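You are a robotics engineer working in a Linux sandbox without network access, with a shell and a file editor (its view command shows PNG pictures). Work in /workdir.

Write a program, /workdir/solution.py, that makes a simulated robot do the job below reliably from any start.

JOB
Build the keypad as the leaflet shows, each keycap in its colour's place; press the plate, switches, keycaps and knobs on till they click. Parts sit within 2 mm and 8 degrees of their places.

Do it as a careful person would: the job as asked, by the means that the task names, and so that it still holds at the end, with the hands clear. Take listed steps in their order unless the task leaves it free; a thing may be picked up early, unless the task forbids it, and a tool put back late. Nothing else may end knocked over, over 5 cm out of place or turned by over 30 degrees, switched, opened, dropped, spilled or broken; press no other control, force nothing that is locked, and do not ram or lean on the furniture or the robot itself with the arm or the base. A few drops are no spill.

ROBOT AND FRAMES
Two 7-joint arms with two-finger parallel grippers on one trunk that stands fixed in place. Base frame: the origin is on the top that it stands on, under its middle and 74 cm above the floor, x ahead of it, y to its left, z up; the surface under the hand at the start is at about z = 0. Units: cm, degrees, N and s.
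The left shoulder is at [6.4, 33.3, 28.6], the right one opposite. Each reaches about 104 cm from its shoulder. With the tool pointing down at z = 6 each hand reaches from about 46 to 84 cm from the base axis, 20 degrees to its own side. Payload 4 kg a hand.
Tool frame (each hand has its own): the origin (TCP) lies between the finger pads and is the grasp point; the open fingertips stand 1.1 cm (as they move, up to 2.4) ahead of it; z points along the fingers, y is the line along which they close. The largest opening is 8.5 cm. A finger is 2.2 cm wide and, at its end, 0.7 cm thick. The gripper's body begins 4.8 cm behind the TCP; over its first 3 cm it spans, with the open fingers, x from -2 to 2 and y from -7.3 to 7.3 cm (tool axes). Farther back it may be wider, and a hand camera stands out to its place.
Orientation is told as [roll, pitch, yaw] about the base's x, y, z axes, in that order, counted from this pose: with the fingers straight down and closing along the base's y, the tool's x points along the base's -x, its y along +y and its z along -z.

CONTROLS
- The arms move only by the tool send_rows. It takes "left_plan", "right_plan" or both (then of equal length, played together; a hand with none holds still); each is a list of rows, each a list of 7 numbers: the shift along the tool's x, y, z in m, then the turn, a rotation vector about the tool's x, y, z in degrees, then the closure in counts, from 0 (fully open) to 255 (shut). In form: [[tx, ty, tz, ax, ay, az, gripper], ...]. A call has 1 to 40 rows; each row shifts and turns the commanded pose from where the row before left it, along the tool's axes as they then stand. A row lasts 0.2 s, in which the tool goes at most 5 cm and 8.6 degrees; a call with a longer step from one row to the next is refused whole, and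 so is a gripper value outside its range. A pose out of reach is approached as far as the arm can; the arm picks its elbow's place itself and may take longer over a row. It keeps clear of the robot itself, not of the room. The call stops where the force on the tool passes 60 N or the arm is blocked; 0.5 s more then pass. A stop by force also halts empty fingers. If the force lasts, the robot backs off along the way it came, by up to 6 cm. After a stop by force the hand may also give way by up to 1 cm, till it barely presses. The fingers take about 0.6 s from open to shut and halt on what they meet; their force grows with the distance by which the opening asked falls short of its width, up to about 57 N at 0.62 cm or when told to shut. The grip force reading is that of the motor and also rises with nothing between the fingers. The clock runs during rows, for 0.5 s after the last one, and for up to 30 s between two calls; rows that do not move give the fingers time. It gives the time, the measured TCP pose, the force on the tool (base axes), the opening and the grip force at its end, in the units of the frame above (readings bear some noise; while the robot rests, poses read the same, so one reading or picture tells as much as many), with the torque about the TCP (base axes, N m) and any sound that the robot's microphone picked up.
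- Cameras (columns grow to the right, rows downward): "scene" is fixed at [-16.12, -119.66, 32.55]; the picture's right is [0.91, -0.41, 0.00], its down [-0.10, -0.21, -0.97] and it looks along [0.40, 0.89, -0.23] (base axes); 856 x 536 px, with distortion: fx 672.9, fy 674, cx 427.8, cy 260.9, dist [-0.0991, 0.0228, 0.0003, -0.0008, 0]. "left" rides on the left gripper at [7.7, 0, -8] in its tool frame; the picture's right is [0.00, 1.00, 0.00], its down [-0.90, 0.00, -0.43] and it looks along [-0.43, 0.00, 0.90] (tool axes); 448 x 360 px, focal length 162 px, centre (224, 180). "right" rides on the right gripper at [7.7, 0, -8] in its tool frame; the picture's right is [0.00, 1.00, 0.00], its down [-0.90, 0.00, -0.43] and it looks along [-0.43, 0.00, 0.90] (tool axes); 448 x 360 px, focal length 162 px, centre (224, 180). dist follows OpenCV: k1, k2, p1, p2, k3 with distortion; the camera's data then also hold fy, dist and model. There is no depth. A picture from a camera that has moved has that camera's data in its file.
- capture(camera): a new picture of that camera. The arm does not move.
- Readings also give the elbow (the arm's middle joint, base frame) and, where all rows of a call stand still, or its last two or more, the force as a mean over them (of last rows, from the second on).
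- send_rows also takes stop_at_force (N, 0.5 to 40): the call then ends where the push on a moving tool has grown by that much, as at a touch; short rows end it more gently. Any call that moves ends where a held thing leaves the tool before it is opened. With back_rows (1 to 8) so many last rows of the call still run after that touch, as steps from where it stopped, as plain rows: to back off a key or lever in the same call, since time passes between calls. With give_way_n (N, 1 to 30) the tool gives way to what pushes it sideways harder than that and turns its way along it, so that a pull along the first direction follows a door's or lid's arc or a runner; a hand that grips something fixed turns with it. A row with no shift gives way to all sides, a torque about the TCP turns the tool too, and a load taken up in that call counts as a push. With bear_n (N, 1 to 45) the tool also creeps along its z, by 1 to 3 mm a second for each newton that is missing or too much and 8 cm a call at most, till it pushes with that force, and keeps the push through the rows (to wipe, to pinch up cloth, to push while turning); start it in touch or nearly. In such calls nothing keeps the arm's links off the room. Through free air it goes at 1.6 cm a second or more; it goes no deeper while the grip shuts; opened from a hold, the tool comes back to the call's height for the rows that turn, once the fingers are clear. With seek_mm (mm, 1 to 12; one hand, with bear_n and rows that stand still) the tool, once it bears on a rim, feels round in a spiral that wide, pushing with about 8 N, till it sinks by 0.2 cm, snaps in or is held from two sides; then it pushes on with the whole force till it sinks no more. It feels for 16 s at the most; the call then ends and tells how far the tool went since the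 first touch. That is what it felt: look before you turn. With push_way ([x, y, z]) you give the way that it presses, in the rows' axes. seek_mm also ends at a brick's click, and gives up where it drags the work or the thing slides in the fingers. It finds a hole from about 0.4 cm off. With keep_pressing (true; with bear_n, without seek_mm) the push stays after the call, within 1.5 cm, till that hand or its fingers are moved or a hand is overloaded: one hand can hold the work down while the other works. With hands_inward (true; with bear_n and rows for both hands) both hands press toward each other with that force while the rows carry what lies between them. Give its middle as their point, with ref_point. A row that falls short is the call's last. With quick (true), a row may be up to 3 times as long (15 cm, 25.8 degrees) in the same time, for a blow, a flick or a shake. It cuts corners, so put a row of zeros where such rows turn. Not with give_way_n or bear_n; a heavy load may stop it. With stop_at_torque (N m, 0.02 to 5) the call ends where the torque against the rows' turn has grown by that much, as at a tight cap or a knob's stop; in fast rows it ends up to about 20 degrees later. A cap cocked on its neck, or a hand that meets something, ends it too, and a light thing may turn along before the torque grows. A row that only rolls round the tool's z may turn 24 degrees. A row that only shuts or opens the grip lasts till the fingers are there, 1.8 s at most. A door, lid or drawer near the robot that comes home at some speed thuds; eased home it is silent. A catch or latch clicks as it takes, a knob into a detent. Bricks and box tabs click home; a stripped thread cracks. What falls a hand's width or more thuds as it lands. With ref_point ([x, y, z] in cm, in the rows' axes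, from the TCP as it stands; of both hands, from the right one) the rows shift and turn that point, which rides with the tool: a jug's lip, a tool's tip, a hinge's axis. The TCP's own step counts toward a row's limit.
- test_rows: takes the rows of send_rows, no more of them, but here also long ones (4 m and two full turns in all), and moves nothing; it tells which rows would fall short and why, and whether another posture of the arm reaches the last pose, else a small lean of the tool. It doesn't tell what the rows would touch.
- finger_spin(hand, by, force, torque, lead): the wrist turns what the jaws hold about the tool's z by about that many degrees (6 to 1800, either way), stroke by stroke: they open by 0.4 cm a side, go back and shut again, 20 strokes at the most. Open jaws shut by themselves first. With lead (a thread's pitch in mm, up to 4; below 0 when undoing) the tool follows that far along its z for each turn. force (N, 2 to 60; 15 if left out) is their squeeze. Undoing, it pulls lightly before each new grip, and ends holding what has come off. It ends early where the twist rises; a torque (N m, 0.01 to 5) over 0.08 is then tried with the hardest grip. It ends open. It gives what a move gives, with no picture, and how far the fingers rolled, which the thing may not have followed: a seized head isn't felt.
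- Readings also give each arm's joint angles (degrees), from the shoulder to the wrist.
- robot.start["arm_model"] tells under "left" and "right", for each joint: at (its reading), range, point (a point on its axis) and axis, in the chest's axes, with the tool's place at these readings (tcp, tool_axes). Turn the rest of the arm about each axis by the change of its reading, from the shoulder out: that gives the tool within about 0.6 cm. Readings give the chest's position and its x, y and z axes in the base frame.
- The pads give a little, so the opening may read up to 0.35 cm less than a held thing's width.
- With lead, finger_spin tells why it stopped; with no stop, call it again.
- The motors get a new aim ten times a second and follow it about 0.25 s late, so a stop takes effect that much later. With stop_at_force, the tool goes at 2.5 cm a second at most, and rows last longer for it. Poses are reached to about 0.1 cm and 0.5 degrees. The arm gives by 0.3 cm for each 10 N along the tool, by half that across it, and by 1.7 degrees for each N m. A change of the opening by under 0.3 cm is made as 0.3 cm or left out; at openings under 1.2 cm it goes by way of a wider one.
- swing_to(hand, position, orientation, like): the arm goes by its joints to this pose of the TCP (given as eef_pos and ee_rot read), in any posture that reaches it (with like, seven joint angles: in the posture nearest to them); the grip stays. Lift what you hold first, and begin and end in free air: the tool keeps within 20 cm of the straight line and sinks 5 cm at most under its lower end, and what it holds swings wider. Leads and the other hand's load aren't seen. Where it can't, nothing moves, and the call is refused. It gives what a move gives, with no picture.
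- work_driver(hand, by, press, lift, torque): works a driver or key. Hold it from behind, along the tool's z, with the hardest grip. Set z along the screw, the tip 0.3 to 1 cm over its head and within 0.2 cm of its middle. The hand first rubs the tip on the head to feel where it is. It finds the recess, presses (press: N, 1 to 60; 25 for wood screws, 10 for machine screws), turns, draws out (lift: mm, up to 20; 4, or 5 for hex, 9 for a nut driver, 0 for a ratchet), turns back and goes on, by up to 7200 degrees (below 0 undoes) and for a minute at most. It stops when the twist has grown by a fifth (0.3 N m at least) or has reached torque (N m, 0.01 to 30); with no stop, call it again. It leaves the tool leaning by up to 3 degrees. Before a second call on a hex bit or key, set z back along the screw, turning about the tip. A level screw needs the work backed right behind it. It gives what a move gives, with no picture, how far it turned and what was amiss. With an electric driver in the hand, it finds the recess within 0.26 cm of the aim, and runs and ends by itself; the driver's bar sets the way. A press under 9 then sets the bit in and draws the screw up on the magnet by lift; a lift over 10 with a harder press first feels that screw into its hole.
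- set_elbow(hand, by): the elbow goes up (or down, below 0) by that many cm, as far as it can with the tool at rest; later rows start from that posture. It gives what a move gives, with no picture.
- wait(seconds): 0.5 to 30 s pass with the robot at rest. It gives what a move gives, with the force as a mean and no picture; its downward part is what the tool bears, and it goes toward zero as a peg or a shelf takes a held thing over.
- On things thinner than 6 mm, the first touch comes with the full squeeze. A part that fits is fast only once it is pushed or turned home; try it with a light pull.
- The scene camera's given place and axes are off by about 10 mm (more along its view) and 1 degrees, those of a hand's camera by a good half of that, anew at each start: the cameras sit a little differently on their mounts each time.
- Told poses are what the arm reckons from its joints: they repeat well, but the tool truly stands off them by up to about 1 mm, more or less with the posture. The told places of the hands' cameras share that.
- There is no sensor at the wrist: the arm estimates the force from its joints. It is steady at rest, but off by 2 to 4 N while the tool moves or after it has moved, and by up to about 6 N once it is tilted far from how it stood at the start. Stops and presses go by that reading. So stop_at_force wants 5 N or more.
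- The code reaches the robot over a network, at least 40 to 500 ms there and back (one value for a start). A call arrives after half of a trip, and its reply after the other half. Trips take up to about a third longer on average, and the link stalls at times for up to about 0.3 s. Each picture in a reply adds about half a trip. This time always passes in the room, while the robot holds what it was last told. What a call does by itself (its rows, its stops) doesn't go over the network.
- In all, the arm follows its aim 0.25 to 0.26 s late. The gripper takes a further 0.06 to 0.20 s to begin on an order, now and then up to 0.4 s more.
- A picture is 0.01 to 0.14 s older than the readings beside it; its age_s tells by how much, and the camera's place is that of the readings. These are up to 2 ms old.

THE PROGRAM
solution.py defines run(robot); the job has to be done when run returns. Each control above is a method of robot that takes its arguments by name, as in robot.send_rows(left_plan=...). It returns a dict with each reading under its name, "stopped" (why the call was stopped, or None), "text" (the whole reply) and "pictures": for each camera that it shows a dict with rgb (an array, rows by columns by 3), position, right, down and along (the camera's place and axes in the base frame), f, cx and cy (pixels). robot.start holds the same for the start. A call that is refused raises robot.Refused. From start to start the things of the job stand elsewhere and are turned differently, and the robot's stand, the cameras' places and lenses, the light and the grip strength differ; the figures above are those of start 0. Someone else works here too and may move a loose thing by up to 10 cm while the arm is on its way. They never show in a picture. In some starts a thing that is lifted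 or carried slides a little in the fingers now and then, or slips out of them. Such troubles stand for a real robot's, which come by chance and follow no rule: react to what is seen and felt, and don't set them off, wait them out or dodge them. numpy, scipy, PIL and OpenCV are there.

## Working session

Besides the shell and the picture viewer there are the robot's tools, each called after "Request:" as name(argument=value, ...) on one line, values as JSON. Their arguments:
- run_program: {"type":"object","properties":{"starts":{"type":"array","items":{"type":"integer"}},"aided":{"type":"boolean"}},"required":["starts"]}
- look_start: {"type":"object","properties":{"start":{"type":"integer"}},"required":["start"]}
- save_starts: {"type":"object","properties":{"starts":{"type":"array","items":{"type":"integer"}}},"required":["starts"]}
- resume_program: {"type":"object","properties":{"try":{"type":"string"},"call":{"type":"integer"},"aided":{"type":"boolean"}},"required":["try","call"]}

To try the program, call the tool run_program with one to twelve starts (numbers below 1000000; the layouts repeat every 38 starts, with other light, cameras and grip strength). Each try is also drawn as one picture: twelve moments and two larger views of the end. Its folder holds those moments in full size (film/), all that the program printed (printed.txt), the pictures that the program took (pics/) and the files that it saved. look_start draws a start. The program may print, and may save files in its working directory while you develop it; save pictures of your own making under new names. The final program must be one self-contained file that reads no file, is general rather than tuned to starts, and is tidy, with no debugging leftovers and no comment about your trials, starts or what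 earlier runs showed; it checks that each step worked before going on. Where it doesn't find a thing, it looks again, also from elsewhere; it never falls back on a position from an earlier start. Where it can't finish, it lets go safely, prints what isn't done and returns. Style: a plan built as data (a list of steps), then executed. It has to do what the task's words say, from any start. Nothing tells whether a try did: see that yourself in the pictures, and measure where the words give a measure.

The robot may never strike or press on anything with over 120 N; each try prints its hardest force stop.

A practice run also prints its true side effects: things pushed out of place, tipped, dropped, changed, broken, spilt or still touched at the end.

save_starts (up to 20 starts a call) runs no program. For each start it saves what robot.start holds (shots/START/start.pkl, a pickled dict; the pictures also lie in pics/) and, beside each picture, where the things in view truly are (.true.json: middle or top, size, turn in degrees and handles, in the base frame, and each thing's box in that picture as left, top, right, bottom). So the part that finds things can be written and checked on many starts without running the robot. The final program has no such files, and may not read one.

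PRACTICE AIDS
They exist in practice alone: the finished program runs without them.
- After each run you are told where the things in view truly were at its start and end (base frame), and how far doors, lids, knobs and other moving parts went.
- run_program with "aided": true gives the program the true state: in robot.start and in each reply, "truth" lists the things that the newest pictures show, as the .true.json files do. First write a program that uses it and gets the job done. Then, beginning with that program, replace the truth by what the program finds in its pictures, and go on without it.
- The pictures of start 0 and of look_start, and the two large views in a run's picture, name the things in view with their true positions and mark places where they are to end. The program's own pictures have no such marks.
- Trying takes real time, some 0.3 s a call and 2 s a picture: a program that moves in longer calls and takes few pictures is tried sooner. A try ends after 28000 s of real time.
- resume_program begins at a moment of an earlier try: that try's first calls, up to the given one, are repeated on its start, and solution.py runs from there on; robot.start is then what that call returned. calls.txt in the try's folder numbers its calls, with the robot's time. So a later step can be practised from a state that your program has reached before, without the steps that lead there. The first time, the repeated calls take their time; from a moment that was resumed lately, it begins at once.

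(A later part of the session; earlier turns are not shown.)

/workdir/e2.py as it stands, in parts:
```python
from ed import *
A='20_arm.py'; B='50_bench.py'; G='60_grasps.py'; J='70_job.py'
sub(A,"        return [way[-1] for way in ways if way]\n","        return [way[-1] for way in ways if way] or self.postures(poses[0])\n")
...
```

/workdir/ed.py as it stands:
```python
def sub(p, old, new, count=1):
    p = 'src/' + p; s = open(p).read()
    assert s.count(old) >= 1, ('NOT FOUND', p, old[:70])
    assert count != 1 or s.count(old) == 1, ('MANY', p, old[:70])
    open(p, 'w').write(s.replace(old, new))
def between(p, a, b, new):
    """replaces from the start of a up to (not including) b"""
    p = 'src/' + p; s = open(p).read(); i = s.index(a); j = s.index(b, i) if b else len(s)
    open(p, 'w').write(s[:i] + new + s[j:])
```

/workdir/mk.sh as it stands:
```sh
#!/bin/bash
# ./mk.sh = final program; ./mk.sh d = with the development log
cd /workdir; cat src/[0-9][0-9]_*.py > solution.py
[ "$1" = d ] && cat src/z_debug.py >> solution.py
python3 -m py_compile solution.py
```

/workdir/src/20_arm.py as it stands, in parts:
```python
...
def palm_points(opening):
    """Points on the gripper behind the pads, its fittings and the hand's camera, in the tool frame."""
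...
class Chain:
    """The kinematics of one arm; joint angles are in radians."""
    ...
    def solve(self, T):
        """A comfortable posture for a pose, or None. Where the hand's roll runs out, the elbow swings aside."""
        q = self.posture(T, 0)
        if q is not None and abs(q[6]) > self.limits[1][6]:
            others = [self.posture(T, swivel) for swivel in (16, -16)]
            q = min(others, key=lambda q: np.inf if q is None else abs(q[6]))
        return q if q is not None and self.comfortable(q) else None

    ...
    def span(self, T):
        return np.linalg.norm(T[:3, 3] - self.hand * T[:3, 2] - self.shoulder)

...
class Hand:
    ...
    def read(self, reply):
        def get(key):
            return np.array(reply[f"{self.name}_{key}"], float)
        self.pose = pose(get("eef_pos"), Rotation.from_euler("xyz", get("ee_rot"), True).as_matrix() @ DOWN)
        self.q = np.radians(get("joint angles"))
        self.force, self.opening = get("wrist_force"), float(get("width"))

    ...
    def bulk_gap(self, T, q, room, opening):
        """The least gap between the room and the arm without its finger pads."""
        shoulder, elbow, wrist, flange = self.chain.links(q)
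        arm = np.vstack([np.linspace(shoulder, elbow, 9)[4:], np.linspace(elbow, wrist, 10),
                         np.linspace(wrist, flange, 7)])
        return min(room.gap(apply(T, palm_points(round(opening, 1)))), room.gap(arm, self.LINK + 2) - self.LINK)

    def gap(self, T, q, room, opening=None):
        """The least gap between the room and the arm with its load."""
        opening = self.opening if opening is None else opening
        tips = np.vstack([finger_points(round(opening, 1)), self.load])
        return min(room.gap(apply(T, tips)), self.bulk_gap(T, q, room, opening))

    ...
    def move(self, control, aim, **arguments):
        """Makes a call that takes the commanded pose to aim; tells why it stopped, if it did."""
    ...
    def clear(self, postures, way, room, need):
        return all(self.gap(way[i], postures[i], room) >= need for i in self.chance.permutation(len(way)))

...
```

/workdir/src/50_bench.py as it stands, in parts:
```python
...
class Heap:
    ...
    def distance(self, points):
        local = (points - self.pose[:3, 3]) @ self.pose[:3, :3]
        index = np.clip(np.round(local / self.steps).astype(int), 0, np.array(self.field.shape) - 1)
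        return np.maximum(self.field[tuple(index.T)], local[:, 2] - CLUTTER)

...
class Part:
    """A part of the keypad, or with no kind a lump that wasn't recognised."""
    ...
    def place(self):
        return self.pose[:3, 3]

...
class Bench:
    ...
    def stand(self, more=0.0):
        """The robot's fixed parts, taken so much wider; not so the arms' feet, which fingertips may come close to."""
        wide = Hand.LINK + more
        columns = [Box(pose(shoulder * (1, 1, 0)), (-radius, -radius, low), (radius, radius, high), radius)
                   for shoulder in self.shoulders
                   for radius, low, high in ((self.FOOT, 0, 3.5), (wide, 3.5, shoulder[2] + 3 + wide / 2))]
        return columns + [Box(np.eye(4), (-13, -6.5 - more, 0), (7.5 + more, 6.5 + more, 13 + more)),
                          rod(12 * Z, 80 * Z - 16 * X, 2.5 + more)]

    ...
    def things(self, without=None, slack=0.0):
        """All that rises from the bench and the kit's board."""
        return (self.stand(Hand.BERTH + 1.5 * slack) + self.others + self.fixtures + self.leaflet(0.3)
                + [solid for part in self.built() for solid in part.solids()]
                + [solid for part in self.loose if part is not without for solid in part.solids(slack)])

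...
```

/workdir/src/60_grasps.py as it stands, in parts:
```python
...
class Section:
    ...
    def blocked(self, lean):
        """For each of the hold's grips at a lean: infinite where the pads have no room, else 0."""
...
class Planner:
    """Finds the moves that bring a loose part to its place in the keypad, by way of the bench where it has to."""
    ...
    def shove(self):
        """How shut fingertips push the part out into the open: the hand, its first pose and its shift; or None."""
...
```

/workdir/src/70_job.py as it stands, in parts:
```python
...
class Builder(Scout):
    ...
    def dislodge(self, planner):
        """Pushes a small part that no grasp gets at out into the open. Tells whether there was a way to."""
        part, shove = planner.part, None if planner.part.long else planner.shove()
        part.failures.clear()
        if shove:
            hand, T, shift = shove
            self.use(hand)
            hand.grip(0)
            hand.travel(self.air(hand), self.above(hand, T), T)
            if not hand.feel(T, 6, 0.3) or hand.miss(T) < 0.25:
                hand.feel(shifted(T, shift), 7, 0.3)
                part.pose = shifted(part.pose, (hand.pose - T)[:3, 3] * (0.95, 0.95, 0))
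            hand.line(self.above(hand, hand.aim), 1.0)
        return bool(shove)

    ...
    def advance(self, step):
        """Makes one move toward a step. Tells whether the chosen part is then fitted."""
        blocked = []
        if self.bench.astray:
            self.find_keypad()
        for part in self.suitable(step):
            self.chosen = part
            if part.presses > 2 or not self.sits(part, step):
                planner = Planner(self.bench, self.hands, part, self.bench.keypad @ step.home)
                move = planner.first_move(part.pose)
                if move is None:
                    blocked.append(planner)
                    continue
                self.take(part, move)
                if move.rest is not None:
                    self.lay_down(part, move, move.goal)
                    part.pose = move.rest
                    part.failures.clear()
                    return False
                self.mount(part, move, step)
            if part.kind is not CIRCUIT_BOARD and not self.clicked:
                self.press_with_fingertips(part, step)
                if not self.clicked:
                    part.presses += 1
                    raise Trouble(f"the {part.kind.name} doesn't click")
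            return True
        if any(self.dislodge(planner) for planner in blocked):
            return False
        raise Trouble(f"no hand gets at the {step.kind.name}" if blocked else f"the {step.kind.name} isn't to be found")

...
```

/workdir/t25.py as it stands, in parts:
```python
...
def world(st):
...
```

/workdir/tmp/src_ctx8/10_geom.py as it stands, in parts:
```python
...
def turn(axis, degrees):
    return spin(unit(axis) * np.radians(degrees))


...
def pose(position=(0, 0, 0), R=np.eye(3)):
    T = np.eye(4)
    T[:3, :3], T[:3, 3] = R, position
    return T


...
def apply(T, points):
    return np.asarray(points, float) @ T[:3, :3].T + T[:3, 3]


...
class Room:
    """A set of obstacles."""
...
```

```bash
cd /workdir && cat > t57.py <<'EOF'
import sys
sys.argv=['x','v']
from t25 import *
b,hands=world(20)
sw=min([p for p in b.loose if p.kind is SWITCH],key=lambda p:abs(p.place[1]+29.8)+abs(p.place[0]-12.4))
for k in (CIRCUIT_BOARD,PLATE):
    b.loose=[p for p in b.loose if p.kind is not k]; b.fitted.append(Part(k,None,pose((0,0,HOLDS[k].home))))
sw.pose=pose(np.r_[11.2,-30.6,sw.place[2]],sw.pose[:3,:3])
pl=Planner(b,hands,sw,b.keypad@pose((0,KEYS[0],1.975)))
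walls=Room(b.things(sw)+b.board); track=np.linspace(0,3,7)[:,None]
for yaw in range(60,150,15): print(yaw, walls.distance(sw.place+track*(turn(Z,yaw)@X),3).round(1))
from collections import Counter
C=Counter(); old=pl.workable
def w(hand,T,opening,berth,spare):
    room=pl.rooms[hand,berth]; q=hand.chain.solve(T)
    why='span' if not Chain.SPAN[0]+spare<hand.chain.span(T)<Chain.SPAN[1]-spare else 'palm' if room.gap(apply(T,palm_points(0.0)),.3)<.25 else 'q' if q is None else 'bulk' if hand.bulk_gap(T,q,room,0.0)<.25 else 'ok' if old(hand,T,opening,berth,spare) else 'way'
    C[hand.name,why]+=1; return why=='ok'
pl.workable=w
print(pl.shove(),C)
EOF
timeout 570 ./py t57.py
```

```text
60 [1.  1.4 1.8 2.3 2.7 3.  3. ]
75 [1.  1.3 1.7 2.1 2.4 2.8 3. ]
90 [1.  1.2 1.5 1.8 2.1 2.4 2.8]
105 [1.  1.1 1.2 1.4 1.6 1.9 2.2]
120 [1.  1.  1.  1.1 1.2 1.3 1.5]
135 [1.  0.8 0.7 0.7 0.6 0.7 0.7]
None Counter({('left', 'palm'): 62, ('right', 'way'): 42, ('left', 'way'): 38, ('right', 'palm'): 36, ('right', 'span'): 32, ('left', 'span'): 10})
```

```bash
cd /workdir && sed -i 's/((self.FOOT, 0, 3.5), (wide, 3.5, shoulder/((self.FOOT, 0, 7), (wide, 7, shoulder/' src/50_bench.py && timeout 570 ./py t56.py
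```

```text
(12.4, -29.8) 0
   r o2.6 [y54 l-38 s0]->[y90 l-9 s0] at [ 28. -19.] rel 136 rest 136 drop -0.0 6s
(12.4, -29.8) 90
   l* o2.8 [y29 l-30 s0]->[y89 l-30 s0] at [ 30. -30.] rel 107 rest 107 drop 0.1 | ('right', array([ 14. , -31.9,   3.1]), array([-0.64,  0.  , -0.77]), array([0., 3., 0.]))
   l* o2.8 [y29 l-25 s0]->[y89 l-25 s0] at [ 30. -30.] rel 107 rest 107 drop 0.1 | ('left', array([ 13.8, -29. ,   3.2]), array([-0.36, -0.1 , -0.93]), array([-0.8,  2.9,  0. ]))
   r o2.1 [y144 l47 s0]->[y90 l-39 s0] at [ 28. -19.] rel 19 rest 30 drop -0.0 40s
(11.2, -30.6) 0
   l* o2.7 [y-150 l60 s0]->[y-90 l60 s0] at [ 30. -30.] rel 107 rest 107 drop 0.1 | ('right', array([ 13.4, -32.8,   3.1]), array([-0.64,  0.  , -0.77]), array([0., 3., 0.]))
   r o2.6 [y54 l-38 s0]->[y90 l-9 s0] at [ 28. -19.] rel 136 rest 136 drop -0.0 21s
(11.2, -30.6) 90
   l* o2.8 [y-150 l60 s0]->[y-90 l60 s0] at [ 30. -30.] rel 107 rest 107 drop 0.1 | ('right', array([ 13.4, -32.7,   3.1]), array([-0.64,  0.  , -0.77]), array([0., 3., 0.]))
   l* o2.8 [y29 l-30 s0]->[y89 l-30 s0] at [ 30. -30.] rel 107 rest 107 drop 0.1 | ('left', array([ 13.4, -28.8,   3.2]), array([-0.26, -0.26, -0.93]), array([-2.1,  2.1,  0. ]))
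   l* o2.9 [y59 l-25 s0]->[y89 l-25 s0] at [ 28. -19.] rel 107 rest 107 drop 0.1 | ('left', array([ 11.5, -26.9,   3.2]), array([-0.26, -0.26, -0.93]), array([-2.1,  2.1,  0. ])) 47s
```

```bash
cd /workdir && cat > tmp/e.py <<'EOF'
from ed import *
sub('70_job.py', """        part, shove = planner.part, None if planner.part.long else planner.shove()
        part.failures.clear()
        if shove:
            hand, T, shift = shove
""", """        part, shove = planner.part, None if planner.part.long else planner.shove()
        if shove:
            hand, T, shift = shove
            part.failures.clear()
""")
sub('70_job.py', """                    blocked.append(planner)
                    continue
""", """                    blocked.append(planner)
                    part.failures.clear()
                    continue
                if move.hold is ANYHOW and part.failures and self.dislodge(planner):
                    return False
""")
sub('70_job.py', '"""Pushes a small part that no grasp gets at out into the open.', '"""Pushes a small part that no good grasp gets at out into the open.')
EOF
./py -c "exec(open('tmp/e.py').read())"; ./mk.sh d
```

```text
(no output)
```

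Request:
run_program(starts=[20,31,32,34,35,36,37,0,1,4], aided=true)

```text
start 20: the program ran to its end; ended at 1690 s after 827 calls; force stops 0; side effects: none; picture: runs/031_start20/film.png
truly, at the start (base frame, cm): keypad circuit board middle [31.3, -30.4, 3.5], turned -90.0 degrees; switch plate middle [31.3, -55.6, 2.5], turned -90.0 degrees; key switch middle [11.9, -38.3, 0.7], turned 168.0 degrees; key switch middle [17.1, -46.2, 1.9], turned 135.0 degrees; key switch middle [12.4, -29.8, 0.7], turned -126.0 degrees; key switch middle [20.3, -27.2, 1.8], turned -25.0 degrees; key switch middle [22.8, -7.6, 0.9], turned 69.0 degrees; square keycap middle [34.9, -71.5, 1.6], turned 119.0 degrees; square keycap middle [22.7, -69.1, 1.6], turned -143.0 degrees; square keycap middle [31.0, -72.7, 1.6], turned -76.0 degrees; square keycap middle [14.8, -71.3, 0.6], turned 83.0 degrees; square keycap middle [29.3, -41.9, 1.6], turned 14.0 degrees; square keycap middle [38.2, -67.0, 0.6], turned -117.0 degrees; encoder knob middle [21.1, -14.8, 1.9], turned 136.0 degrees; encoder knob middle [26.1, -73.6, 1.9], turned 98.0 degrees; address label middle [19.8, -85.5, 7.5], turned -90.0 degrees
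truly, at the end (base frame, cm): keypad circuit board middle [21.7, -42.9, 3.5], turned -90.0 degrees; switch plate middle [21.7, -43.0, 2.6], turned -90.0 degrees; key switch middle [21.7, -46.1, 3.0], turned 90.0 degrees; key switch middle [21.7, -39.8, 3.0], turned -90.0 degrees; key switch middle [21.7, -44.0, 3.0], turned -180.0 degrees; key switch middle [21.7, -48.2, 3.0], turned 0.0 degrees; key switch middle [21.7, -41.9, 3.0], turned -90.0 degrees; key switch middle [21.7, -37.7, 3.0], turned 0.0 degrees; square keycap middle [21.7, -37.7, 4.1], turned 180.0 degrees; square keycap middle [21.7, -39.8, 4.1], turned -90.0 degrees; square keycap middle [21.7, -41.9, 4.1], turned -91.0 degrees; square keycap middle [21.7, -44.0, 4.1], turned 0.0 degrees; square keycap middle [21.7, -46.1, 4.1], turned -90.0 degrees; square keycap middle [21.7, -48.2, 4.1], turned -90.0 degrees; encoder knob middle [21.7, -34.7, 4.4], turned 100.0 degrees; encoder knob middle [21.7, -51.1, 4.4], turned 130.0 degrees
switch at -3.2: the left arm falls short
switch at -3.2: the right arm falls short
switch at -3.2: the right arm falls short
switch at -5.2: the right arm falls short
switch at -5.2: the right arm falls short
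the keypad is built
calls 814 shots 133 sim 1690 cpu 267 real 2285

start 31: the program ran to its end; ended at 4376 s after 1606 calls; force stops 1, the hardest at 60 N; side effects: none; picture: runs/031_start31/film.png
truly, at the start (base frame, cm): keypad circuit board middle [31.3, -30.4, 3.5], turned -90.0 degrees; switch plate middle [31.3, -55.6, 2.5], turned -90.0 degrees; key switch middle [17.0, -40.6, 1.9], turned -27.0 degrees; key switch middle [37.2, -13.5, 0.7], turned -167.0 degrees; key switch middle [32.6, -7.8, 0.9], turned 82.0 degrees; key switch middle [17.1, -29.2, 1.9], turned -154.0 degrees; key switch middle [16.6, -13.2, 1.9], turned -155.0 degrees; square keycap middle [15.3, -76.9, 0.6], turned -170.0 degrees; square keycap middle [26.5, -41.7, 1.6], turned 93.0 degrees; square keycap middle [20.0, -63.3, 1.6], turned 6.0 degrees; square keycap middle [21.2, -56.4, 1.6], turned -146.0 degrees; square keycap middle [28.7, -32.5, 1.6], turned 157.0 degrees; square keycap middle [35.0, -78.4, 0.6], turned 98.0 degrees; encoder knob middle [21.0, -27.2, 1.9], turned 38.0 degrees; encoder knob middle [32.9, -74.2, 1.9], turned -40.0 degrees; keypad leaflet middle [45.9, -41.9, 13.3], turned -90.0 degrees
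truly, at the end (base frame, cm): keypad circuit board middle [22.5, -45.1, 3.5], turned -91.0 degrees; switch plate middle [22.5, -45.1, 2.6], turned -91.0 degrees; key switch middle [22.4, -50.4, 3.0], turned 179.0 degrees; key switch middle [22.5, -46.2, 3.0], turned -1.0 degrees; key switch middle [22.4, -48.3, 3.0], turned 89.0 degrees; key switch middle [22.6, -39.9, 3.0], turned -91.0 degrees; key switch middle [22.5, -44.1, 3.0], turned -91.0 degrees; key switch middle [22.6, -42.0, 3.0], turned 179.0 degrees; square keycap middle [22.6, -39.9, 4.1], turned -89.0 degrees; square keycap middle [22.6, -42.0, 4.1], turned -1.0 degrees; square keycap middle [22.5, -44.1, 4.1], turned 90.0 degrees; square keycap middle [21.7, -58.5, 1.6], turned -147.0 degrees; square keycap middle [29.8, -34.8, 1.6], turned 155.0 degrees; encoder knob middle [22.2, -29.3, 1.9], turned 37.0 degrees; encoder knob middle [33.0, -76.5, 1.9], turned -41.0 degrees; dice pack middle [19.0, -3.0, 0.9], turned -86.0 degrees
on the way to a view: stopped (left hand): the force on the tool passed its limit at 60 N (the readings are from after the stop); the commanded pose is now the measured one
switch at -5.2: it slips out of the fingers
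switch at -5.2: the fingers meet something by the switch
switch at -5.2: the fingers meet something by the switch
switch at -5.2: the fingers meet something by the switch
switch at -5.2: the fingers meet something by the switch
switch at -5.2: the keypad isn't where it should be
green keycap at +5.2: the fingers meet something by the keycap
blue keycap at -1.1: the keycap isn't to be found
ile "solution.py", line 2487, in new
    try: r = old(self, *a, **k)
             ~~~^^^^^^^^^^^^^^^
  File "solution.py", line 679, in __init__
    picture = hand.picture()
  File "solution.py", line 375, in picture
    return self.call(self.robot.capture, camera=self.name)["pictures"][self.name]
           ~~~~~~~~~^^^^^^^^^^^^^^^^^^^^^^^^^^^^^^^^^^^^^^
  File "solution.py", line 368, in call
    reply = control(**arguments)
  File "solution.py", line 2474, in call
    if D.calls > 1600: raise SystemExit('debug cap')
                       ^^^^^^^^^^^^^^^^^^^^^^^^^^^^^
SystemExit: debug cap

calls 1601 shots 486 sim 4376 cpu 1240 real 4922

start 32: the program ran to its end; ended at 1755 s after 822 calls; force stops 0; side effects: none; picture: runs/031_start32/film.png
truly, at the start (base frame, cm): keypad circuit board middle [31.3, -30.4, 3.5], turned -90.0 degrees; switch plate middle [31.3, -55.6, 2.5], turned -90.0 degrees; key switch middle [13.9, -25.4, 0.7], turned 173.0 degrees; key switch middle [13.7, -40.5, 0.7], turned -84.0 degrees; key switch middle [21.7, -16.5, 1.9], turned 100.0 degrees; key switch middle [27.6, -13.5, 1.9], turned -71.0 degrees; key switch middle [27.5, -9.8, 0.8], turned -96.0 degrees; key switch middle [16.6, -50.6, 1.9], turned -16.0 degrees; square keycap middle [26.3, -38.3, 1.6], turned -90.0 degrees; square keycap middle [21.2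, -57.2, 1.6], turned 158.0 degrees; square keycap middle [18.7, -74.4, 1.6], turned 53.0 degrees; square keycap middle [34.1, -76.6, 0.6], turned -59.0 degrees; square keycap middle [22.8, -62.5, 1.6], turned -31.0 degrees; square keycap middle [26.5, -72.4, 1.6], turned -53.0 degrees; encoder knob middle [34.1, -12.7, 1.9], turned 75.0 degrees; encoder knob middle [26.4, -48.2, 1.9], turned -92.0 degrees
truly, at the end (base frame, cm): keypad circuit board middle [21.7, -43.1, 3.5], turned -90.0 degrees; switch plate middle [21.7, -43.1, 2.6], turned -90.0 degrees; key switch middle [21.7, -46.3, 3.0], turned 90.0 degrees; key switch middle [21.7, -48.4, 3.0], turned -180.0 degrees; key switch middle [21.7, -40.0, 3.0], turned 0.0 degrees; key switch middle [21.7, -44.2, 3.0], turned -1.0 degrees; key switch middle [21.7, -42.1, 3.0], turned -90.0 degrees; square keycap middle [21.7, -37.9, 4.1], turned -180.0 degrees; square keycap middle [21.7, -40.0, 4.1], turned 180.0 degrees; square keycap middle [21.7, -42.1, 4.1], turned -90.0 degrees; square keycap middle [21.7, -44.2, 4.1], turned 90.0 degrees; square keycap middle [21.7, -46.3, 4.1], turned 0.0 degrees; square keycap middle [21.7, -48.4, 4.1], turned 0.0 degrees; encoder knob middle [21.7, -34.9, 4.4], turned 108.0 degrees; encoder knob middle [21.7, -51.3, 4.4], turned 173.0 degrees; address label middle [19.8, -85.5, 7.5], turned -90.0 degrees
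switch at -3.2: the switch isn't where it should be
the keypad is built
calls 811 shots 122 sim 1755 cpu 214 real 2357

start 34: the program ran to its end; ended at 2084 s after 965 calls; force stops 0; side effects: none; picture: runs/031_start34/film.png
truly, at the start (base frame, cm): keypad circuit board middle [31.3, -30.4, 3.5], turned -90.0 degrees; switch plate middle [31.3, -55.6, 2.5], turned -90.0 degrees; key switch middle [13.4, -16.7, 0.7], turned -75.0 degrees; key switch middle [20.8, -6.9, 0.7], turned 135.0 degrees; key switch middle [29.1, -9.1, 0.9], turned -70.0 degrees; key switch middle [17.8, -9.9, 0.8], turned 72.0 degrees; key switch middle [33.7, -11.8, 1.9], turned -167.0 degrees; key switch middle [26.8, -18.9, 1.7], turned 97.0 degrees; square keycap middle [13.6, -55.5, 0.6], turned -110.0 degrees; square keycap middle [26.7, -73.9, 1.6], turned 112.0 degrees; square keycap middle [15.2, -45.3, 1.1], turned 110.0 degrees; square keycap middle [25.8, -58.0, 1.6], turned 151.0 degrees; square keycap middle [28.4, -36.8, 1.6], turned -81.0 degrees; square keycap middle [15.2, -78.4, 0.6], turned -84.0 degrees; encoder knob middle [14.5, -24.3, 1.0], turned -90.0 degrees; encoder knob middle [36.7, -72.8, 1.0], turned 91.0 degrees
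truly, at the end (base frame, cm): keypad circuit board middle [21.7, -43.0, 3.5], turned -90.0 degrees; switch plate middle [21.7, -43.0, 2.6], turned -90.0 degrees; key switch middle [21.7, -37.7, 3.0], turned 90.0 degrees; square keycap middle [21.7, -37.7, 4.1], turned 0.0 degrees; square keycap middle [21.7, -39.8, 4.1], turned 1.0 degrees; square keycap middle [21.7, -41.9, 4.1], turned 1.0 degrees; square keycap middle [21.7, -44.0, 4.1], turned -180.0 degrees; square keycap middle [21.7, -46.1, 4.1], turned -180.0 degrees; square keycap middle [21.7, -48.2, 4.1], turned 90.0 degrees; encoder knob middle [21.7, -34.8, 4.4], turned 170.0 degrees; encoder knob middle [21.7, -51.2, 4.4], turned 50.0 degrees; address label middle [19.8, -85.5, 7.5], turned -90.0 degrees; lead plug middle [16.4, 13.6, 0.7], turned -90.0 degrees; lead plug middle [16.4, 20.8, 0.7], turned -90.0 degrees; label feeder middle [24.6, -85.5, 3.8], turned -90.0 degrees; badge tin middle [27.0, -3.0, 0.9], turned -100.0 degrees
knob at +8.2: the knob isn't where it should be
the keypad is built
calls 961 shots 160 sim 2084 cpu 303 real 2653

start 35: the program ran to its end; ended at 1804 s after 812 calls; force stops 0; side effects: none; picture: runs/031_start35/film.png
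truly, at the start (base frame, cm): keypad circuit board middle [31.3, -30.4, 3.5], turned -90.0 degrees; switch plate middle [31.3, -55.6, 2.5], turned -90.0 degrees; key switch middle [21.7, -20.2, 1.7], turned 91.0 degrees; key switch middle [29.6, -8.4, 0.9], turned -39.0 degrees; key switch middle [24.3, -56.1, 1.9], turned -174.0 degrees; key switch middle [20.3, -12.7, 1.9], turned 166.0 degrees; key switch middle [25.8, -29.4, 1.9], turned -70.0 degrees; square keycap middle [26.7, -38.0, 1.6], turned -165.0 degrees; square keycap middle [22.5, -60.2, 1.6], turned -115.0 degrees; square keycap middle [16.2, -44.9, 1.6], turned -52.0 degrees; square keycap middle [26.1, -66.2, 1.6], turned 157.0 degrees; square keycap middle [16.4, -40.7, 1.6], turned 154.0 degrees; square keycap middle [22.4, -72.9, 1.6], turned -128.0 degrees; encoder knob middle [35.4, -9.8, 1.0], turned 153.0 degrees; encoder knob middle [28.4, -76.2, 1.0], turned -179.0 degrees; address label middle [19.8, -85.5, 7.5], turned -90.0 degrees
truly, at the end (base frame, cm): keypad circuit board middle [21.7, -43.1, 3.5], turned -90.0 degrees; switch plate middle [21.7, -43.1, 2.6], turned -90.0 degrees; key switch middle [21.7, -48.4, 3.0], turned -180.0 degrees; key switch middle [21.7, -37.9, 3.0], turned -180.0 degrees; key switch middle [21.7, -46.3, 3.0], turned -180.0 degrees; key switch middle [21.7, -40.0, 3.0], turned 0.0 degrees; key switch middle [21.7, -44.2, 3.0], turned -180.0 degrees; square keycap middle [21.7, -37.9, 4.1], turned -179.0 degrees; square keycap middle [21.7, -40.0, 4.1], turned -90.0 degrees; square keycap middle [21.7, -42.1, 4.1], turned 1.0 degrees; square keycap middle [21.7, -44.2, 4.1], turned 90.0 degrees; square keycap middle [21.7, -46.3, 4.1], turned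 91.0 degrees; square keycap middle [21.7, -48.4, 4.1], turned 89.0 degrees; encoder knob middle [21.7, -34.9, 4.4], turned 108.0 degrees; encoder knob middle [21.7, -51.3, 4.4], turned 34.0 degrees; address label middle [19.8, -85.5, 7.5], turned -90.0 degrees
switch at -3.2: it slips out of the fingers
switch at -3.2: it slips out of the fingers
switch at -3.2: the switch doesn't click
knob at -8.2: the knob isn't where it should be
knob at -8.2: the knob isn't where it should be
the keypad is built
calls 808 shots 133 sim 1804 cpu 270 real 2365

start 36: the program ran to its end; ended at 1958 s after 814 calls; force stops 0; side effects: none; picture: runs/031_start36/film.png
truly, at the start (base frame, cm): keypad circuit board middle [31.3, -30.4, 3.5], turned -90.0 degrees; switch plate middle [31.3, -55.6, 2.5], turned -90.0 degrees; key switch middle [24.8, -29.5, 1.9], turned -56.0 degrees; key switch middle [13.9, -16.3, 0.7], turned 78.0 degrees; key switch middle [26.6, -48.2, 1.9], turned -25.0 degrees; key switch middle [29.5, -17.0, 1.9], turned -15.0 degrees; key switch middle [24.1, -12.3, 1.8], turned 179.0 degrees; key switch middle [20.8, -26.9, 1.8], turned -161.0 degrees; square keycap middle [36.7, -72.5, 0.9], turned 176.0 degrees; square keycap middle [27.5, -73.1, 1.6], turned -78.0 degrees; square keycap middle [16.6, -51.5, 1.6], turned 66.0 degrees; square keycap middle [27.7, -60.0, 1.6], turned -33.0 degrees; square keycap middle [18.7, -60.7, 1.6], turned -145.0 degrees; encoder knob middle [28.2, -9.2, 0.9], turned -115.0 degrees; encoder knob middle [33.7, -77.0, 0.9], turned 67.0 degrees; address label middle [19.8, -85.5, 7.5], turned -90.0 degrees
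truly, at the end (base frame, cm): keypad circuit board middle [21.7, -43.1, 3.5], turned -90.0 degrees; switch plate middle [21.7, -43.1, 2.6], turned -90.0 degrees; key switch middle [21.7, -48.4, 3.0], turned -180.0 degrees; square keycap middle [21.7, -37.9, 4.1], turned 91.0 degrees; square keycap middle [21.7, -40.0, 4.1], turned 0.0 degrees; square keycap middle [21.7, -42.1, 4.1], turned 90.0 degrees; square keycap middle [21.7, -44.2, 4.1], turned 0.0 degrees; square keycap middle [21.7, -46.3, 4.1], turned -90.0 degrees; square keycap middle [21.7, -48.4, 4.1], turned 90.0 degrees; encoder knob middle [21.7, -34.9, 4.4], turned 95.0 degrees; encoder knob middle [21.8, -51.3, 4.4], turned -97.0 degrees; address label middle [19.8, -85.5, 7.5], turned -90.0 degrees; lead plug middle [16.4, 13.6, 0.7], turned -90.0 degrees; label feeder middle [24.6, -85.5, 3.8], turned -90.0 degrees; badge tin middle [27.0, -3.0, 0.9], turned -100.0 degrees; dice pack middle [19.0, -3.0, 0.9], turned -86.0 degrees
purple keycap at -3.2: the fingers meet something by the keycap
the keypad is built
calls 807 shots 142 sim 1958 cpu 192 real 2468

start 37: the program ran to its end; ended at 1594 s after 748 calls; force stops 0; side effects: none; picture: runs/031_start37/film.png
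truly, at the start (base frame, cm): keypad circuit board middle [31.3, -30.4, 3.5], turned -90.0 degrees; switch plate middle [31.3, -55.6, 2.5], turned -90.0 degrees; key switch middle [25.7, -8.4, 0.9], turned -4.0 degrees; key switch middle [35.4, -10.1, 0.9], turned -10.0 degrees; key switch middle [27.4, -15.0, 1.9], turned -88.0 degrees; key switch middle [22.9, -26.8, 1.8], turned 120.0 degrees; key switch middle [13.5, -44.4, 0.7], turned 179.0 degrees; key switch middle [20.2, -15.0, 1.9], turned 53.0 degrees; square keycap middle [27.8, -54.4, 1.6], turned -64.0 degrees; square keycap middle [32.0, -68.4, 1.6], turned -171.0 degrees; square keycap middle [35.2, -78.3, 0.6], turned -122.0 degrees; square keycap middle [16.6, -73.8, 1.6], turned -125.0 degrees; square keycap middle [17.1, -54.0, 1.6], turned 86.0 degrees; square keycap middle [22.8, -76.6, 0.6], turned 169.0 degrees; encoder knob middle [37.0, -14.1, 1.0], turned 88.0 degrees; encoder knob middle [18.4, -64.4, 1.9], turned 113.0 degrees
truly, at the end (base frame, cm): keypad circuit board middle [21.8, -43.0, 3.5], turned -90.0 degrees; switch plate middle [21.8, -43.0, 2.6], turned -90.0 degrees; key switch middle [21.7, -37.7, 3.0], turned 0.0 degrees; key switch middle [21.7, -39.8, 3.0], turned -180.0 degrees; key switch middle [21.8, -44.0, 3.0], turned -180.0 degrees; key switch middle [21.8, -46.1, 3.0], turned -180.0 degrees; key switch middle [21.8, -48.2, 3.0], turned -90.0 degrees; key switch middle [21.8, -41.9, 3.0], turned 0.0 degrees; square keycap middle [21.7, -37.7, 4.1], turned -90.0 degrees; square keycap middle [21.7, -39.8, 4.1], turned -90.0 degrees; square keycap middle [21.8, -41.9, 4.1], turned -90.0 degrees; square keycap middle [21.8, -44.0, 4.1], turned -90.0 degrees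; square keycap middle [21.8, -46.1, 4.1], turned -1.0 degrees; square keycap middle [21.8, -48.2, 4.1], turned 1.0 degrees; encoder knob middle [21.8, -51.2, 4.4], turned 165.0 degrees; encoder knob middle [21.8, -34.8, 4.4], turned -122.0 degrees
the keypad is built
calls 744 shots 116 sim 1593 cpu 207 real 2146

start 0: the program ran to its end; ended at 1705 s after 779 calls; force stops 0; side effects: none; picture: runs/031_start0/film.png
truly, at the start (base frame, cm): keypad circuit board middle [31.3, -30.4, 3.5], turned -90.0 degrees; switch plate middle [31.3, -55.6, 2.5], turned -90.0 degrees; key switch middle [22.6, -8.4, 0.9], turned 20.0 degrees; key switch middle [18.9, -29.4, 1.9], turned -61.0 degrees; key switch middle [33.1, -15.6, 1.9], turned 161.0 degrees; key switch middle [26.3, -18.1, 1.9], turned -70.0 degrees; square keycap middle [16.5, -49.7, 1.6], turned -68.0 degrees; square keycap middle [14.2, -68.0, 0.9], turned 16.0 degrees; square keycap middle [27.2, -66.4, 1.6], turned -36.0 degrees; square keycap middle [28.3, -41.0, 1.6], turned 159.0 degrees; square keycap middle [16.6, -45.6, 1.6], turned 161.0 degrees; square keycap middle [16.7, -73.8, 1.6], turned 13.0 degrees; encoder knob middle [32.2, -9.3, 0.9], turned 77.0 degrees; encoder knob middle [23.9, -76.8, 1.0], turned -179.0 degrees; keypad leaflet middle [45.4, -43.7, 13.3], turned -90.0 degrees; badge tin middle [27.0, -3.0, 0.9], turned -100.0 degrees
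truly, at the end (base frame, cm): keypad circuit board middle [21.7, -43.1, 3.5], turned -90.0 degrees; switch plate middle [21.7, -43.1, 2.6], turned -90.0 degrees; key switch middle [21.7, -37.9, 3.0], turned 90.0 degrees; key switch middle [21.7, -44.2, 3.0], turned -90.0 degrees; key switch middle [21.7, -40.0, 3.0], turned -90.0 degrees; key switch middle [21.7, -46.3, 3.0], turned 90.0 degrees; key switch middle [21.7, -42.1, 3.0], turned 180.0 degrees; key switch middle [21.7, -48.4, 3.0], turned 180.0 degrees; square keycap middle [21.7, -37.9, 4.1], turned -180.0 degrees; square keycap middle [21.7, -40.0, 4.1], turned -179.0 degrees; square keycap middle [21.7, -42.1, 4.1], turned -90.0 degrees; square keycap middle [21.7, -44.2, 4.1], turned 0.0 degrees; square keycap middle [21.7, -46.3, 4.1], turned 90.0 degrees; square keycap middle [21.7, -48.4, 4.1], turned 90.0 degrees; encoder knob middle [21.7, -34.9, 4.4], turned 103.0 degrees; encoder knob middle [21.6, -51.3, 4.4], turned -38.0 degrees
knob at -8.2: the knob isn't where it should be
the keypad is built
calls 767 shots 120 sim 1705 cpu 209 real 2265

start 1: the program ran to its end; ended at 1906 s after 908 calls; force stops 0; side effects: none; picture: runs/031_start1/film.png
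truly, at the start (base frame, cm): keypad circuit board middle [31.3, -30.4, 3.5], turned -90.0 degrees; switch plate middle [31.3, -55.6, 2.5], turned -90.0 degrees; key switch middle [26.6, -40.0, 1.9], turned 83.0 degrees; key switch middle [14.3, -35.8, 0.7], turned -132.0 degrees; key switch middle [12.0, -48.8, 0.8], turned -80.0 degrees; key switch middle [29.7, -8.9, 0.7], turned 177.0 degrees; key switch middle [16.6, -33.9, 1.9], turned 6.0 degrees; key switch middle [16.4, -9.7, 0.9], turned -60.0 degrees; square keycap middle [27.8, -48.6, 1.6], turned -93.0 degrees; square keycap middle [23.1, -76.9, 0.6], turned -92.0 degrees; square keycap middle [28.7, -70.0, 1.6], turned 139.0 degrees; square keycap middle [35.1, -78.3, 0.6], turned -117.0 degrees; square keycap middle [13.5, -57.0, 0.6], turned -119.0 degrees; square keycap middle [29.7, -76.8, 0.6], turned -80.0 degrees; encoder knob middle [33.1, -9.9, 1.0], turned -1.0 degrees; encoder knob middle [21.0, -73.5, 1.9], turned -176.0 degrees
truly, at the end (base frame, cm): keypad circuit board middle [21.7, -43.1, 3.5], turned -90.0 degrees; switch plate middle [21.7, -43.1, 2.6], turned -90.0 degrees; key switch middle [21.7, -42.0, 3.0], turned 0.0 degrees; key switch middle [21.7, -48.3, 3.0], turned -180.0 degrees; key switch middle [21.7, -44.1, 3.0], turned -180.0 degrees; key switch middle [21.7, -46.2, 3.0], turned -180.0 degrees; key switch middle [21.7, -39.9, 3.0], turned 90.0 degrees; key switch middle [21.7, -37.8, 3.0], turned 90.0 degrees; square keycap middle [21.7, -37.8, 4.1], turned 1.0 degrees; square keycap middle [21.7, -39.9, 4.1], turned -90.0 degrees; square keycap middle [21.7, -42.0, 4.1], turned 180.0 degrees; square keycap middle [21.7, -44.1, 4.1], turned 90.0 degrees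; square keycap middle [21.7, -46.2, 4.1], turned -89.0 degrees; square keycap middle [21.7, -48.3, 4.1], turned 90.0 degrees; encoder knob middle [21.7, -51.3, 4.4], turned -129.0 degrees; encoder knob middle [21.6, -34.9, 4.4], turned -54.0 degrees
plate: it slips out of the fingers
blue keycap at -1.1: it slips out of the fingers
orange keycap at -5.2: the keycap isn't where it should be
knob at -8.2: it slips out of the fingers
the keypad is built
calls 900 shots 146 sim 1906 cpu 275 real 2440

start 4: the program ran to its end; ended at 1537 s after 750 calls; force stops 0; side effects: none; picture: runs/031_start4/film.png
truly, at the start (base frame, cm): keypad circuit board middle [31.3, -30.4, 3.5], turned -90.0 degrees; switch plate middle [31.3, -55.6, 2.5], turned -90.0 degrees; key switch middle [21.3, -26.7, 1.9], turned 129.0 degrees; key switch middle [21.1, -8.5, 0.9], turned -163.0 degrees; key switch middle [17.2, -19.9, 1.9], turned -101.0 degrees; key switch middle [30.1, -8.1, 0.9], turned -10.0 degrees; key switch middle [26.4, -40.6, 1.9], turned 125.0 degrees; key switch middle [14.4, -32.8, 0.7], turned 144.0 degrees; square keycap middle [15.2, -47.6, 1.0], turned 1.0 degrees; square keycap middle [27.1, -76.7, 0.6], turned 130.0 degrees; square keycap middle [15.3, -74.9, 1.0], turned -164.0 degrees; square keycap middle [26.4, -51.0, 1.6], turned 151.0 degrees; square keycap middle [26.3, -34.0, 1.6], turned 76.0 degrees; square keycap middle [24.5, -66.5, 1.6], turned -69.0 degrees; encoder knob middle [34.9, -14.1, 1.9], turned -170.0 degrees; encoder knob middle [20.1, -56.7, 1.9], turned 171.0 degrees
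truly, at the end (base frame, cm): keypad circuit board middle [21.7, -43.1, 3.5], turned -90.0 degrees; switch plate middle [21.7, -43.1, 2.6], turned -90.0 degrees; key switch middle [21.7, -44.1, 3.0], turned 90.0 degrees; key switch middle [21.7, -39.9, 3.0], turned -90.0 degrees; key switch middle [21.7, -42.0, 3.0], turned 0.0 degrees; key switch middle [21.7, -37.8, 3.0], turned 0.0 degrees; key switch middle [21.7, -46.2, 3.0], turned -91.0 degrees; key switch middle [21.7, -48.3, 3.0], turned 0.0 degrees; square keycap middle [21.7, -37.8, 4.1], turned -90.0 degrees; square keycap middle [21.7, -39.9, 4.1], turned 0.0 degrees; square keycap middle [21.7, -42.0, 4.1], turned 90.0 degrees; square keycap middle [21.7, -44.1, 4.1], turned 90.0 degrees; square keycap middle [21.7, -46.2, 4.1], turned -1.0 degrees; square keycap middle [21.7, -48.3, 4.1], turned 0.0 degrees; encoder knob middle [21.7, -34.9, 4.4], turned 60.0 degrees; encoder knob middle [21.7, -51.3, 4.4], turned -178.0 degrees
circuit board: it slips out of the fingers
switch at -5.2: the right arm falls short
knob at +8.2: it slips out of the fingers
the keypad is built
calls 741 shots 120 sim 1536 cpu 200 real 2017
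```

```bash
cd /workdir; n=$(grep -n "passed its limit" runs/031_start31/log.txt | head -1 | cut -d: -f1); sed -n "$((n-14)),$((n+12))p" runs/031_start31/log.txt | cut -c1-230; grep -n "take_stock\|get_to_know\|map_out" runs/031_start31/log.txt | head -4 | cut -c1-400; head -3 runs/031_start31/calls.txt | cut -c1-200
```

```text
 344  756.9  fit =========== switch at -5.2
 344  756.9    inspect inspect switch [ 14.03 -17.     0.72]
 353  774.1    inspect = True right [ 14.06 -16.89   0.74] t107 y-102 TRUE err [0.05 0.01 0.04] t107 y78.0 
 353  774.1    take left open 2.6 [ 12.91 -16.64   2.8 ] y-12 l27 s-0 -> [ 27.91 -12.71   3.7 ] y90 l-40 s-0 release 40 rest 31
 360  795.6     measure = [ 14.   -17.     0.74] t104 y169 TRUE err [-0.   -0.1   0.04] t107 y78.0 | moved [-0.06 -0.11  0.    1.39  2.87 -2.18] | gains [4.1 1. ] 
 362  800.5     feel = False off [-0.03 -0.02 -0.02] F [-1.   0.5  0.2] w 2.64 
 364  803.5    take = opening 1.55 
 364  803.5    lay_down [ 27.91 -14.14   1.81]
 364  803.5      route = carry top 21 max 21 
 369  817.9      ! send_rows stopped in row 10 (left hand): the force on the tool changed by as much as was asked; the commanded pose now l
 369  817.9     feel = True off [-0.06 -0.03  0.08] F [-0.7  0.5  0.1] w 1.55 
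 369  817.9     let_go let go
 371  820.6    inspect inspect switch [ 27.91 -14.14   1.79]
 371  820.6        detour = 2 
 372  822.9         ! swing_to stopped (left hand): the force on the tool passed its limit at 60 N (the readings are from after the stop); th
 372  822.9         TROUBLE in swing stopped (left hand): the force on the tool passed its limit at 60 N (the readings are from after the stop); the commanded pose is now the measured one 
 372  822.9     look = NO VIEW of [ 27.91 -14.14   1.79] 
 372  822.9        detour = 2 
 377  830.6     search_round search [ 27.91 -14.14   1.79]
 387  845.2      take_stock = kn[ 21 -27   1] purple[ 28 -33  92] yellow[ 26 -42   0] blue[ 21 -56   1] kn[ 33 -74   1] red[ 20 -63   1] green[ 15 -77   1] orange[ 35 -78   1] sw[ 28 -10 103] kn[ 22 -29   1] kn[ 32 -27  91] purple
 387  845.2    inspect = False left [ 27.91 -14.14   1.79] t31 y90 TRUE err [ 0.01 -4.04  1.09] t107 y-180.0 (57s)
 387  845.2    inspect inspect switch [ 27.93 -10.15   0.7 ]
 392  882.8    inspect = True left [ 27.91 -10.13   0.75] t106 y1 TRUE err [ 0.01 -0.04  0.05] t107 y-180.0 
 392  882.8    take left open 2.6 [ 27.93 -11.28   3.03] y91 l41 s-0 -> [ 27.91 -12.52   3.8 ] y90 l-25 s-0 release 40 rest 31
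 397  898.0     measure = [ 27.93 -10.19   0.75] t105 y-87 TRUE err [ 0.03 -0.09  0.05] t107 y-180.0 | moved [ 0.03 -0.06 -0.   -0.98  0.67 -1.18] | gains [3.9 0.9] 
 399  902.7     feel = False off [-0.01  0.02 -0.02] F [ 0.9 -0.7  2. ] w 2.64 
 401  905.5    take = opening 1.55 
2:  60  168.2   map_out = [ 35.86 -41.89   0.  ] (7s)
3:  60  168.2   take_stock = ci[ 31 -30   0] pl[ 31 -56   0] kn[ 21 -27   1] purple[ 28 -33  92] sw[ 17 -29   2] yellow[ 26 -42   0] sw[ 17 -41   1] blue[ 21 -56   1] sw[ 17 -13   3] kn[ 33 -74   1] red[ 20 -63   1] sw[ 14 -17 104] green[ 15 -77   1] sw[ 37 -14 115] orange[ 35 -78   1] sw[33 -8  2] (41s)
4:  60  168.2  get_to_know = ('green', 'yellow', 'red', 'blue', 'purple', 'orange') keypad [ 21.61 -43.14   0.96] y0 l0 s-0 mounts [array([ 0.53, -0.38, -0.7 ]), array([-0.2 , -0.47,  0.37])] (62s)
192: 387  845.2      take_stock = kn[ 21 -27   1] purple[ 28 -33  92] yellow[ 26 -42   0] blue[ 21 -56   1] kn[ 33 -74   1] red[ 20 -63   1] green[ 15 -77   1] orange[ 35 -78   1] sw[ 28 -10 103] kn[ 22 -29   1] kn[ 32 -27  91] purple[ 30 -35   1] ?[ 26 -18   0] kn[ 21 -18  22] kn[ 24 -35  15] ?[ 26 -28   0] kn[ 26 -24  61] kn[ 26 -22  85] kn[ 20 -25  98] kn[ 20 -19  60] kn[ 20 -21  91] kn[ 32 -39
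1 1.5 s send_rows
2 2.8 s send_rows
3 16.4 s swing_to
```

```bash
cd /workdir && grep -B7 -A1 "falls short" runs/031_start20/log.txt | cut -c1-210 | head -70
```

```text
 264  537.8        detour = 3 
 269  545.6    inspect = True left [ 12.43 -29.88   0.75] t106 y55 TRUE err [ 0.04 -0.08  0.05] t107 y-126.0 
 269  545.6    take left* open 2.8 [ 12.89 -29.62   2.8 ] y30 l-30 s0 -> [ 30.01 -30.04   3.9 ] y90 l-30 s0 release 106 rest 106
 270  558.8       detour = 3 
 274  567.2     measure = [ 12.46 -29.83   0.74] t106 y55 TRUE err [ 0.06 -0.03  0.04] t107 y-126.0 | moved [ 0.03  0.06 -0.    0.03 -0.55 -0.35] | gains [4.1 1.5] 
 276  571.7     feel = False off [-0.07  0.01 -0.05] F [-0.7 -1.4 -0.4] w 2.81 
 278  574.1     ! send_rows  left hand out of reach, approached as far as the arm can: row 3 (row 3: the arm would meet the robot's body; short by 0.8 cm and 0.0 degrees)
 278  574.1     TROUBLE in take the left arm falls short 
 278  574.1   recover 
--
 331  688.9        detour = 3 
 336  697.2    inspect = True left [ 12.52 -29.14   0.74] t108 y75 TRUE err [ 0.02 -0.04  0.04] t107 y-105.0 
 336  697.2    take right open 2.6 [ 13.83 -29.48   2.63] y165 l48 s0 -> [ 30.01 -29.33   3.79] y90 l-20 s-0 release 40 rest 31
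 338  712.8       detour = 3 
 339  722.6       ! REFUSED swing_to it found no way there; nothing moved
 340  725.2        ! REFUSED swing_to it found no way there; nothing moved
 341  727.1        ! send_rows  right hand out of reach, approached as far as the arm can: row 6 (row 6: the arm would meet the robot's body; short by 0.3 cm and 4.0 degrees)
 341  727.1        TROUBLE in swing the right arm falls short 
 341  727.1   recover 
--
 348  750.1    take right open 2.6 [ 13.88 -29.43   2.76] y-16 l-40 s1 -> [ 30.01 -32.07   3.78] y90 l34 s0 release 31 rest 31
 349  756.6       detour = 2 
 350  757.9       ! REFUSED swing_to it found no way there; nothing moved
 351  761.5        ! REFUSED swing_to it found no way there; nothing moved
 352  763.8         ! REFUSED swing_to it found no way there; nothing moved
 355  767.1     measure = [ 12.42 -29.11   0.76] t106 y170 TRUE err [-0.08 -0.01  0.06] t107 y-105.0 | moved [-0.01 -0.03 -0.    0.13  0.75  1.44] | gains [3.5 0.8] 
 357  769.2      ! send_rows  right hand out of reach, approached as far as the arm can: row 1 (row 1: the arm would meet the robot's body; short by 0.3 cm and 1.0 degrees)
 357  769.2      TROUBLE in reach the right arm falls short 
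 357  769.2   recover 
--
 411  870.2  fit =========== switch at -5.2
 411  870.2    inspect inspect switch [ 12.42 -29.11   0.76]
 420  887.4    inspect = True right [ 12.41 -29.09   0.78] t106 y76 TRUE err [-0.09  0.01  0.08] t107 y-105.0 
 420  887.4    take right open 2.6 [ 13.68 -29.31   2.7 ] y162 l51 s-3 -> [ 30.01 -29.33   3.77] y90 l-15 s-0 release 40 rest 31
 421  895.4       detour = 2 
 422  896.9       ! REFUSED swing_to it found no way there; nothing moved
 423  898.3       ! send_rows  right hand out of reach, approached as far as the arm can: row 3 (row 3: the arm would meet the robot's body; short by 0.3 cm and 1.0 degrees)
 423  898.3       TROUBLE in swing the right arm falls short 
 423  898.3   recover 
 423  898.3    inspect inspect switch [ 12.41 -29.09   0.78]
 431  913.6    inspect = True right [ 12.39 -29.11   0.78] t107 y76 TRUE err [-0.11 -0.01  0.08] t107 y-105.0 
 431  913.6    take right open 2.6 [ 13.64 -29.31   2.82] y-16 l-42 s3 -> [ 30.01 -31.93   3.79] y90 l25 s0 release 40 rest 31
 432  920.4       detour = 3 
 433  928.5       ! REFUSED swing_to it found no way there; nothing moved
 434  930.0       ! send_rows  right hand out of reach, approached as far as the arm can: row 4 (row 4: the arm would meet the robot's body; short by 1.0 cm and 7.0 degrees)
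 434  930.0       TROUBLE in swing the right arm falls short 
 434  930.0   recover 
```

```bash
cd /workdir && ls runs/031_start31 runs/031_start31/film; sed -n 366,378p runs/031_start31/calls.txt; cat t47.py; cat d2.py | head -40
```

```text
runs/031_start31:
calls.txt
film
film.png
log.txt
pics
printed.txt
shots.pkl
solution.py

runs/031_start31/film:
00_0s.png
01_83s.png
02_237s.png
03_364s.png
04_699s.png
05_1092s.png
06_1496s.png
07_1844s.png
08_2538s.png
09_3128s.png
10_4071s.png
11_4376s.png
366 809.1 s swing_to
367 812.6 s swing_to
368 815.1 s send_rows
369 817.9 s send_rows
370 819.1 s send_rows
371 820.6 s send_rows
372 822.9 s swing_to
373 826.8 s swing_to
374 828.1 s send_rows
375 828.4 s capture
376 830.6 s send_rows
377 830.8 s capture
378 835.1 s send_rows
from d2 import *
import re
def bench(name):
    r=Run(name); L=open(r.dir+'/log.txt').read()
    last=int(re.search(r'(\d+) +[\d.]+ +map_out',L).group(1))
    shots=[r.shot(d) for d in r.S if d['call']<=last][1:]
    for s in shots: s.hand.calibrated=True
    st=pickle.load(open('shots/0/start.pkl','rb'))
    class R: start=st
    sc=Scout(R); b=sc.bench; T={t['name']:t for d in r.S for t in d['truth'][::-1] if d['call']<=last}
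    dy=5*(int(name.split('start')[1])%38==33)
    b.lay_out({'case':pose((21.7,-43+dy,1)),'circuit board':pose((31.3,-30.4+dy,2.2)),'plate':pose((31.3,-55.6+dy,2.2))})
    foot=b.map_out(shots)
    return r,shots,sc,foot,T
if __name__=='__main__':
  for name in sys.argv[1:]:
    r,shots,sc,foot,T=bench(name); b=sc.bench
    known=Room(b.leaflet()); lf=T.get('keypad leaflet',{})
    print(name,'foot',foot[:2,3],round(heading(foot[:3,0])),lf.get('centre'),lf.get('yaw'),[(p.round(1).tolist(),float(round(known.gap(p),1))) for p,_ in b.carve(shots,b.leaflet()).lumps() if known.gap(p)<1.5])
import pickle,time,glob,sys
for f in sorted(glob.glob('src/[0-9][0-9]_*.py')): exec(compile(open(f).read(),f,'exec'))
np.set_printoptions(precision=2,suppress=True,linewidth=200)
class FH:
    def picture(s): return s.pic
class Run:
    """shots of a run, by call number in log.txt"""
    def __init__(s,name):
        s.dir=glob.glob('runs/*%s'%name)[-1]; s.S=pickle.load(open(s.dir+'/shots.pkl','rb'))
        P=sorted([p for p in glob.glob(s.dir+'/pics/*.png') if not p.split('/')[-1].startswith('000')],key=lambda p:int(p.split('/')[-1].split('_')[0]))
        assert len(P)==len(s.S),(len(P),len(s.S))
        for d,p in zip(s.S,P): d['png']=p
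        s.final={n:[d['mount'] for d in s.S if d['cam']==n][-1] for n in('left','right')}
    def rec(s,call): return [d for d in s.S if d['call']<=call][-1]
    def shot(s,call):
        d=s.rec(call) if not isinstance(call,dict) else call
        h=FH(); h.woods=s.__dict__.setdefault('w'+d['cam'],[]); h.name=d['cam']; h.pose=d['pose']; h.opening=d['opening']; h.mount=s.final[h.name]; h.calibrated=d['calibrated']
        h.pic=dict(d['pic'],rgb=cv2.imread(d['png'])[:,:,::-1]); sh=Shot(h); h.calibrated=True; sh.call=d['call']; sh.truth=d['truth']; sh.tag=d['tag']; return sh
def montage(ims,n):
    h,w=ims[0].shape[:2]; rows=(len(ims)+n-1)//n
    W=np.zeros((rows*h,n*w,3),np.uint8)
    for i,im in enumerate(ims): W[i//n*h:(i//n+1)*h,i%n*w:(i%n+1)*w]=im
    return W
def bgr(shot,k=1): return cv2.resize((shot.rgb[:,:,::-1]*255).astype(np.uint8),None,fx=k,fy=k,interpolation=cv2.INTER_CUBIC)
def overlay(kind,shot,T,size=56,k=3,lines=True):
    p=Patch(shot,T[:3,3],size); im=cv2.resize((p.rgb[:,:,::-1]*(.4+.6*p.free[...,None])*255).astype(np.uint8),None,fx=k,fy=k,interpolation=cv2.INTER_CUBIC)
    if not lines: return im
    L=kind.drawn(inverse(p.camera)@T,p.lens,size,k); e=np.zeros(L.shape,bool); e[1:]|=L[1:]!=L[:-1]; e[:,1:]|=L[:,1:]!=L[:,:-1]
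    if kind.sides>4:
        B=np.array([0]+[np.flatnonzero(kind.facet==f)[0]//kind.sides+1 for f in range(1,len(kind.paints))])[L]; e[:]=0; e[1:]|=B[1:]!=B[:-1]; e[:,1:]|=B[:,1:]!=B[:,:-1]
    im[e]=(im[e]*.5+np.array([255,255,0])*.5).astype(np.uint8)
    return im
def rimview(shot,name,T,k=3,blind=lambda p:np.zeros(len(p),bool)):
    im=bgr(shot,k); E=rim_edges(shot,T,RIMS[name],2,blind)
    if E:
        for p,n,o,c in zip(shot.project(E[0]),*E[1:]):
            cv2.circle(im,tuple(np.round((p+.5)*k-.5).astype(int).tolist()),2,(0,255,0) if abs(o)<.7 and c>.2 else (0,0,255) if c>.2 else (255,0,255),-1)
    return im
def deg(d): return d*np.array([1,1,1,57.3,57.3,57.3])
def tilt_of(T): return angle(T[:3,2],Z)
```

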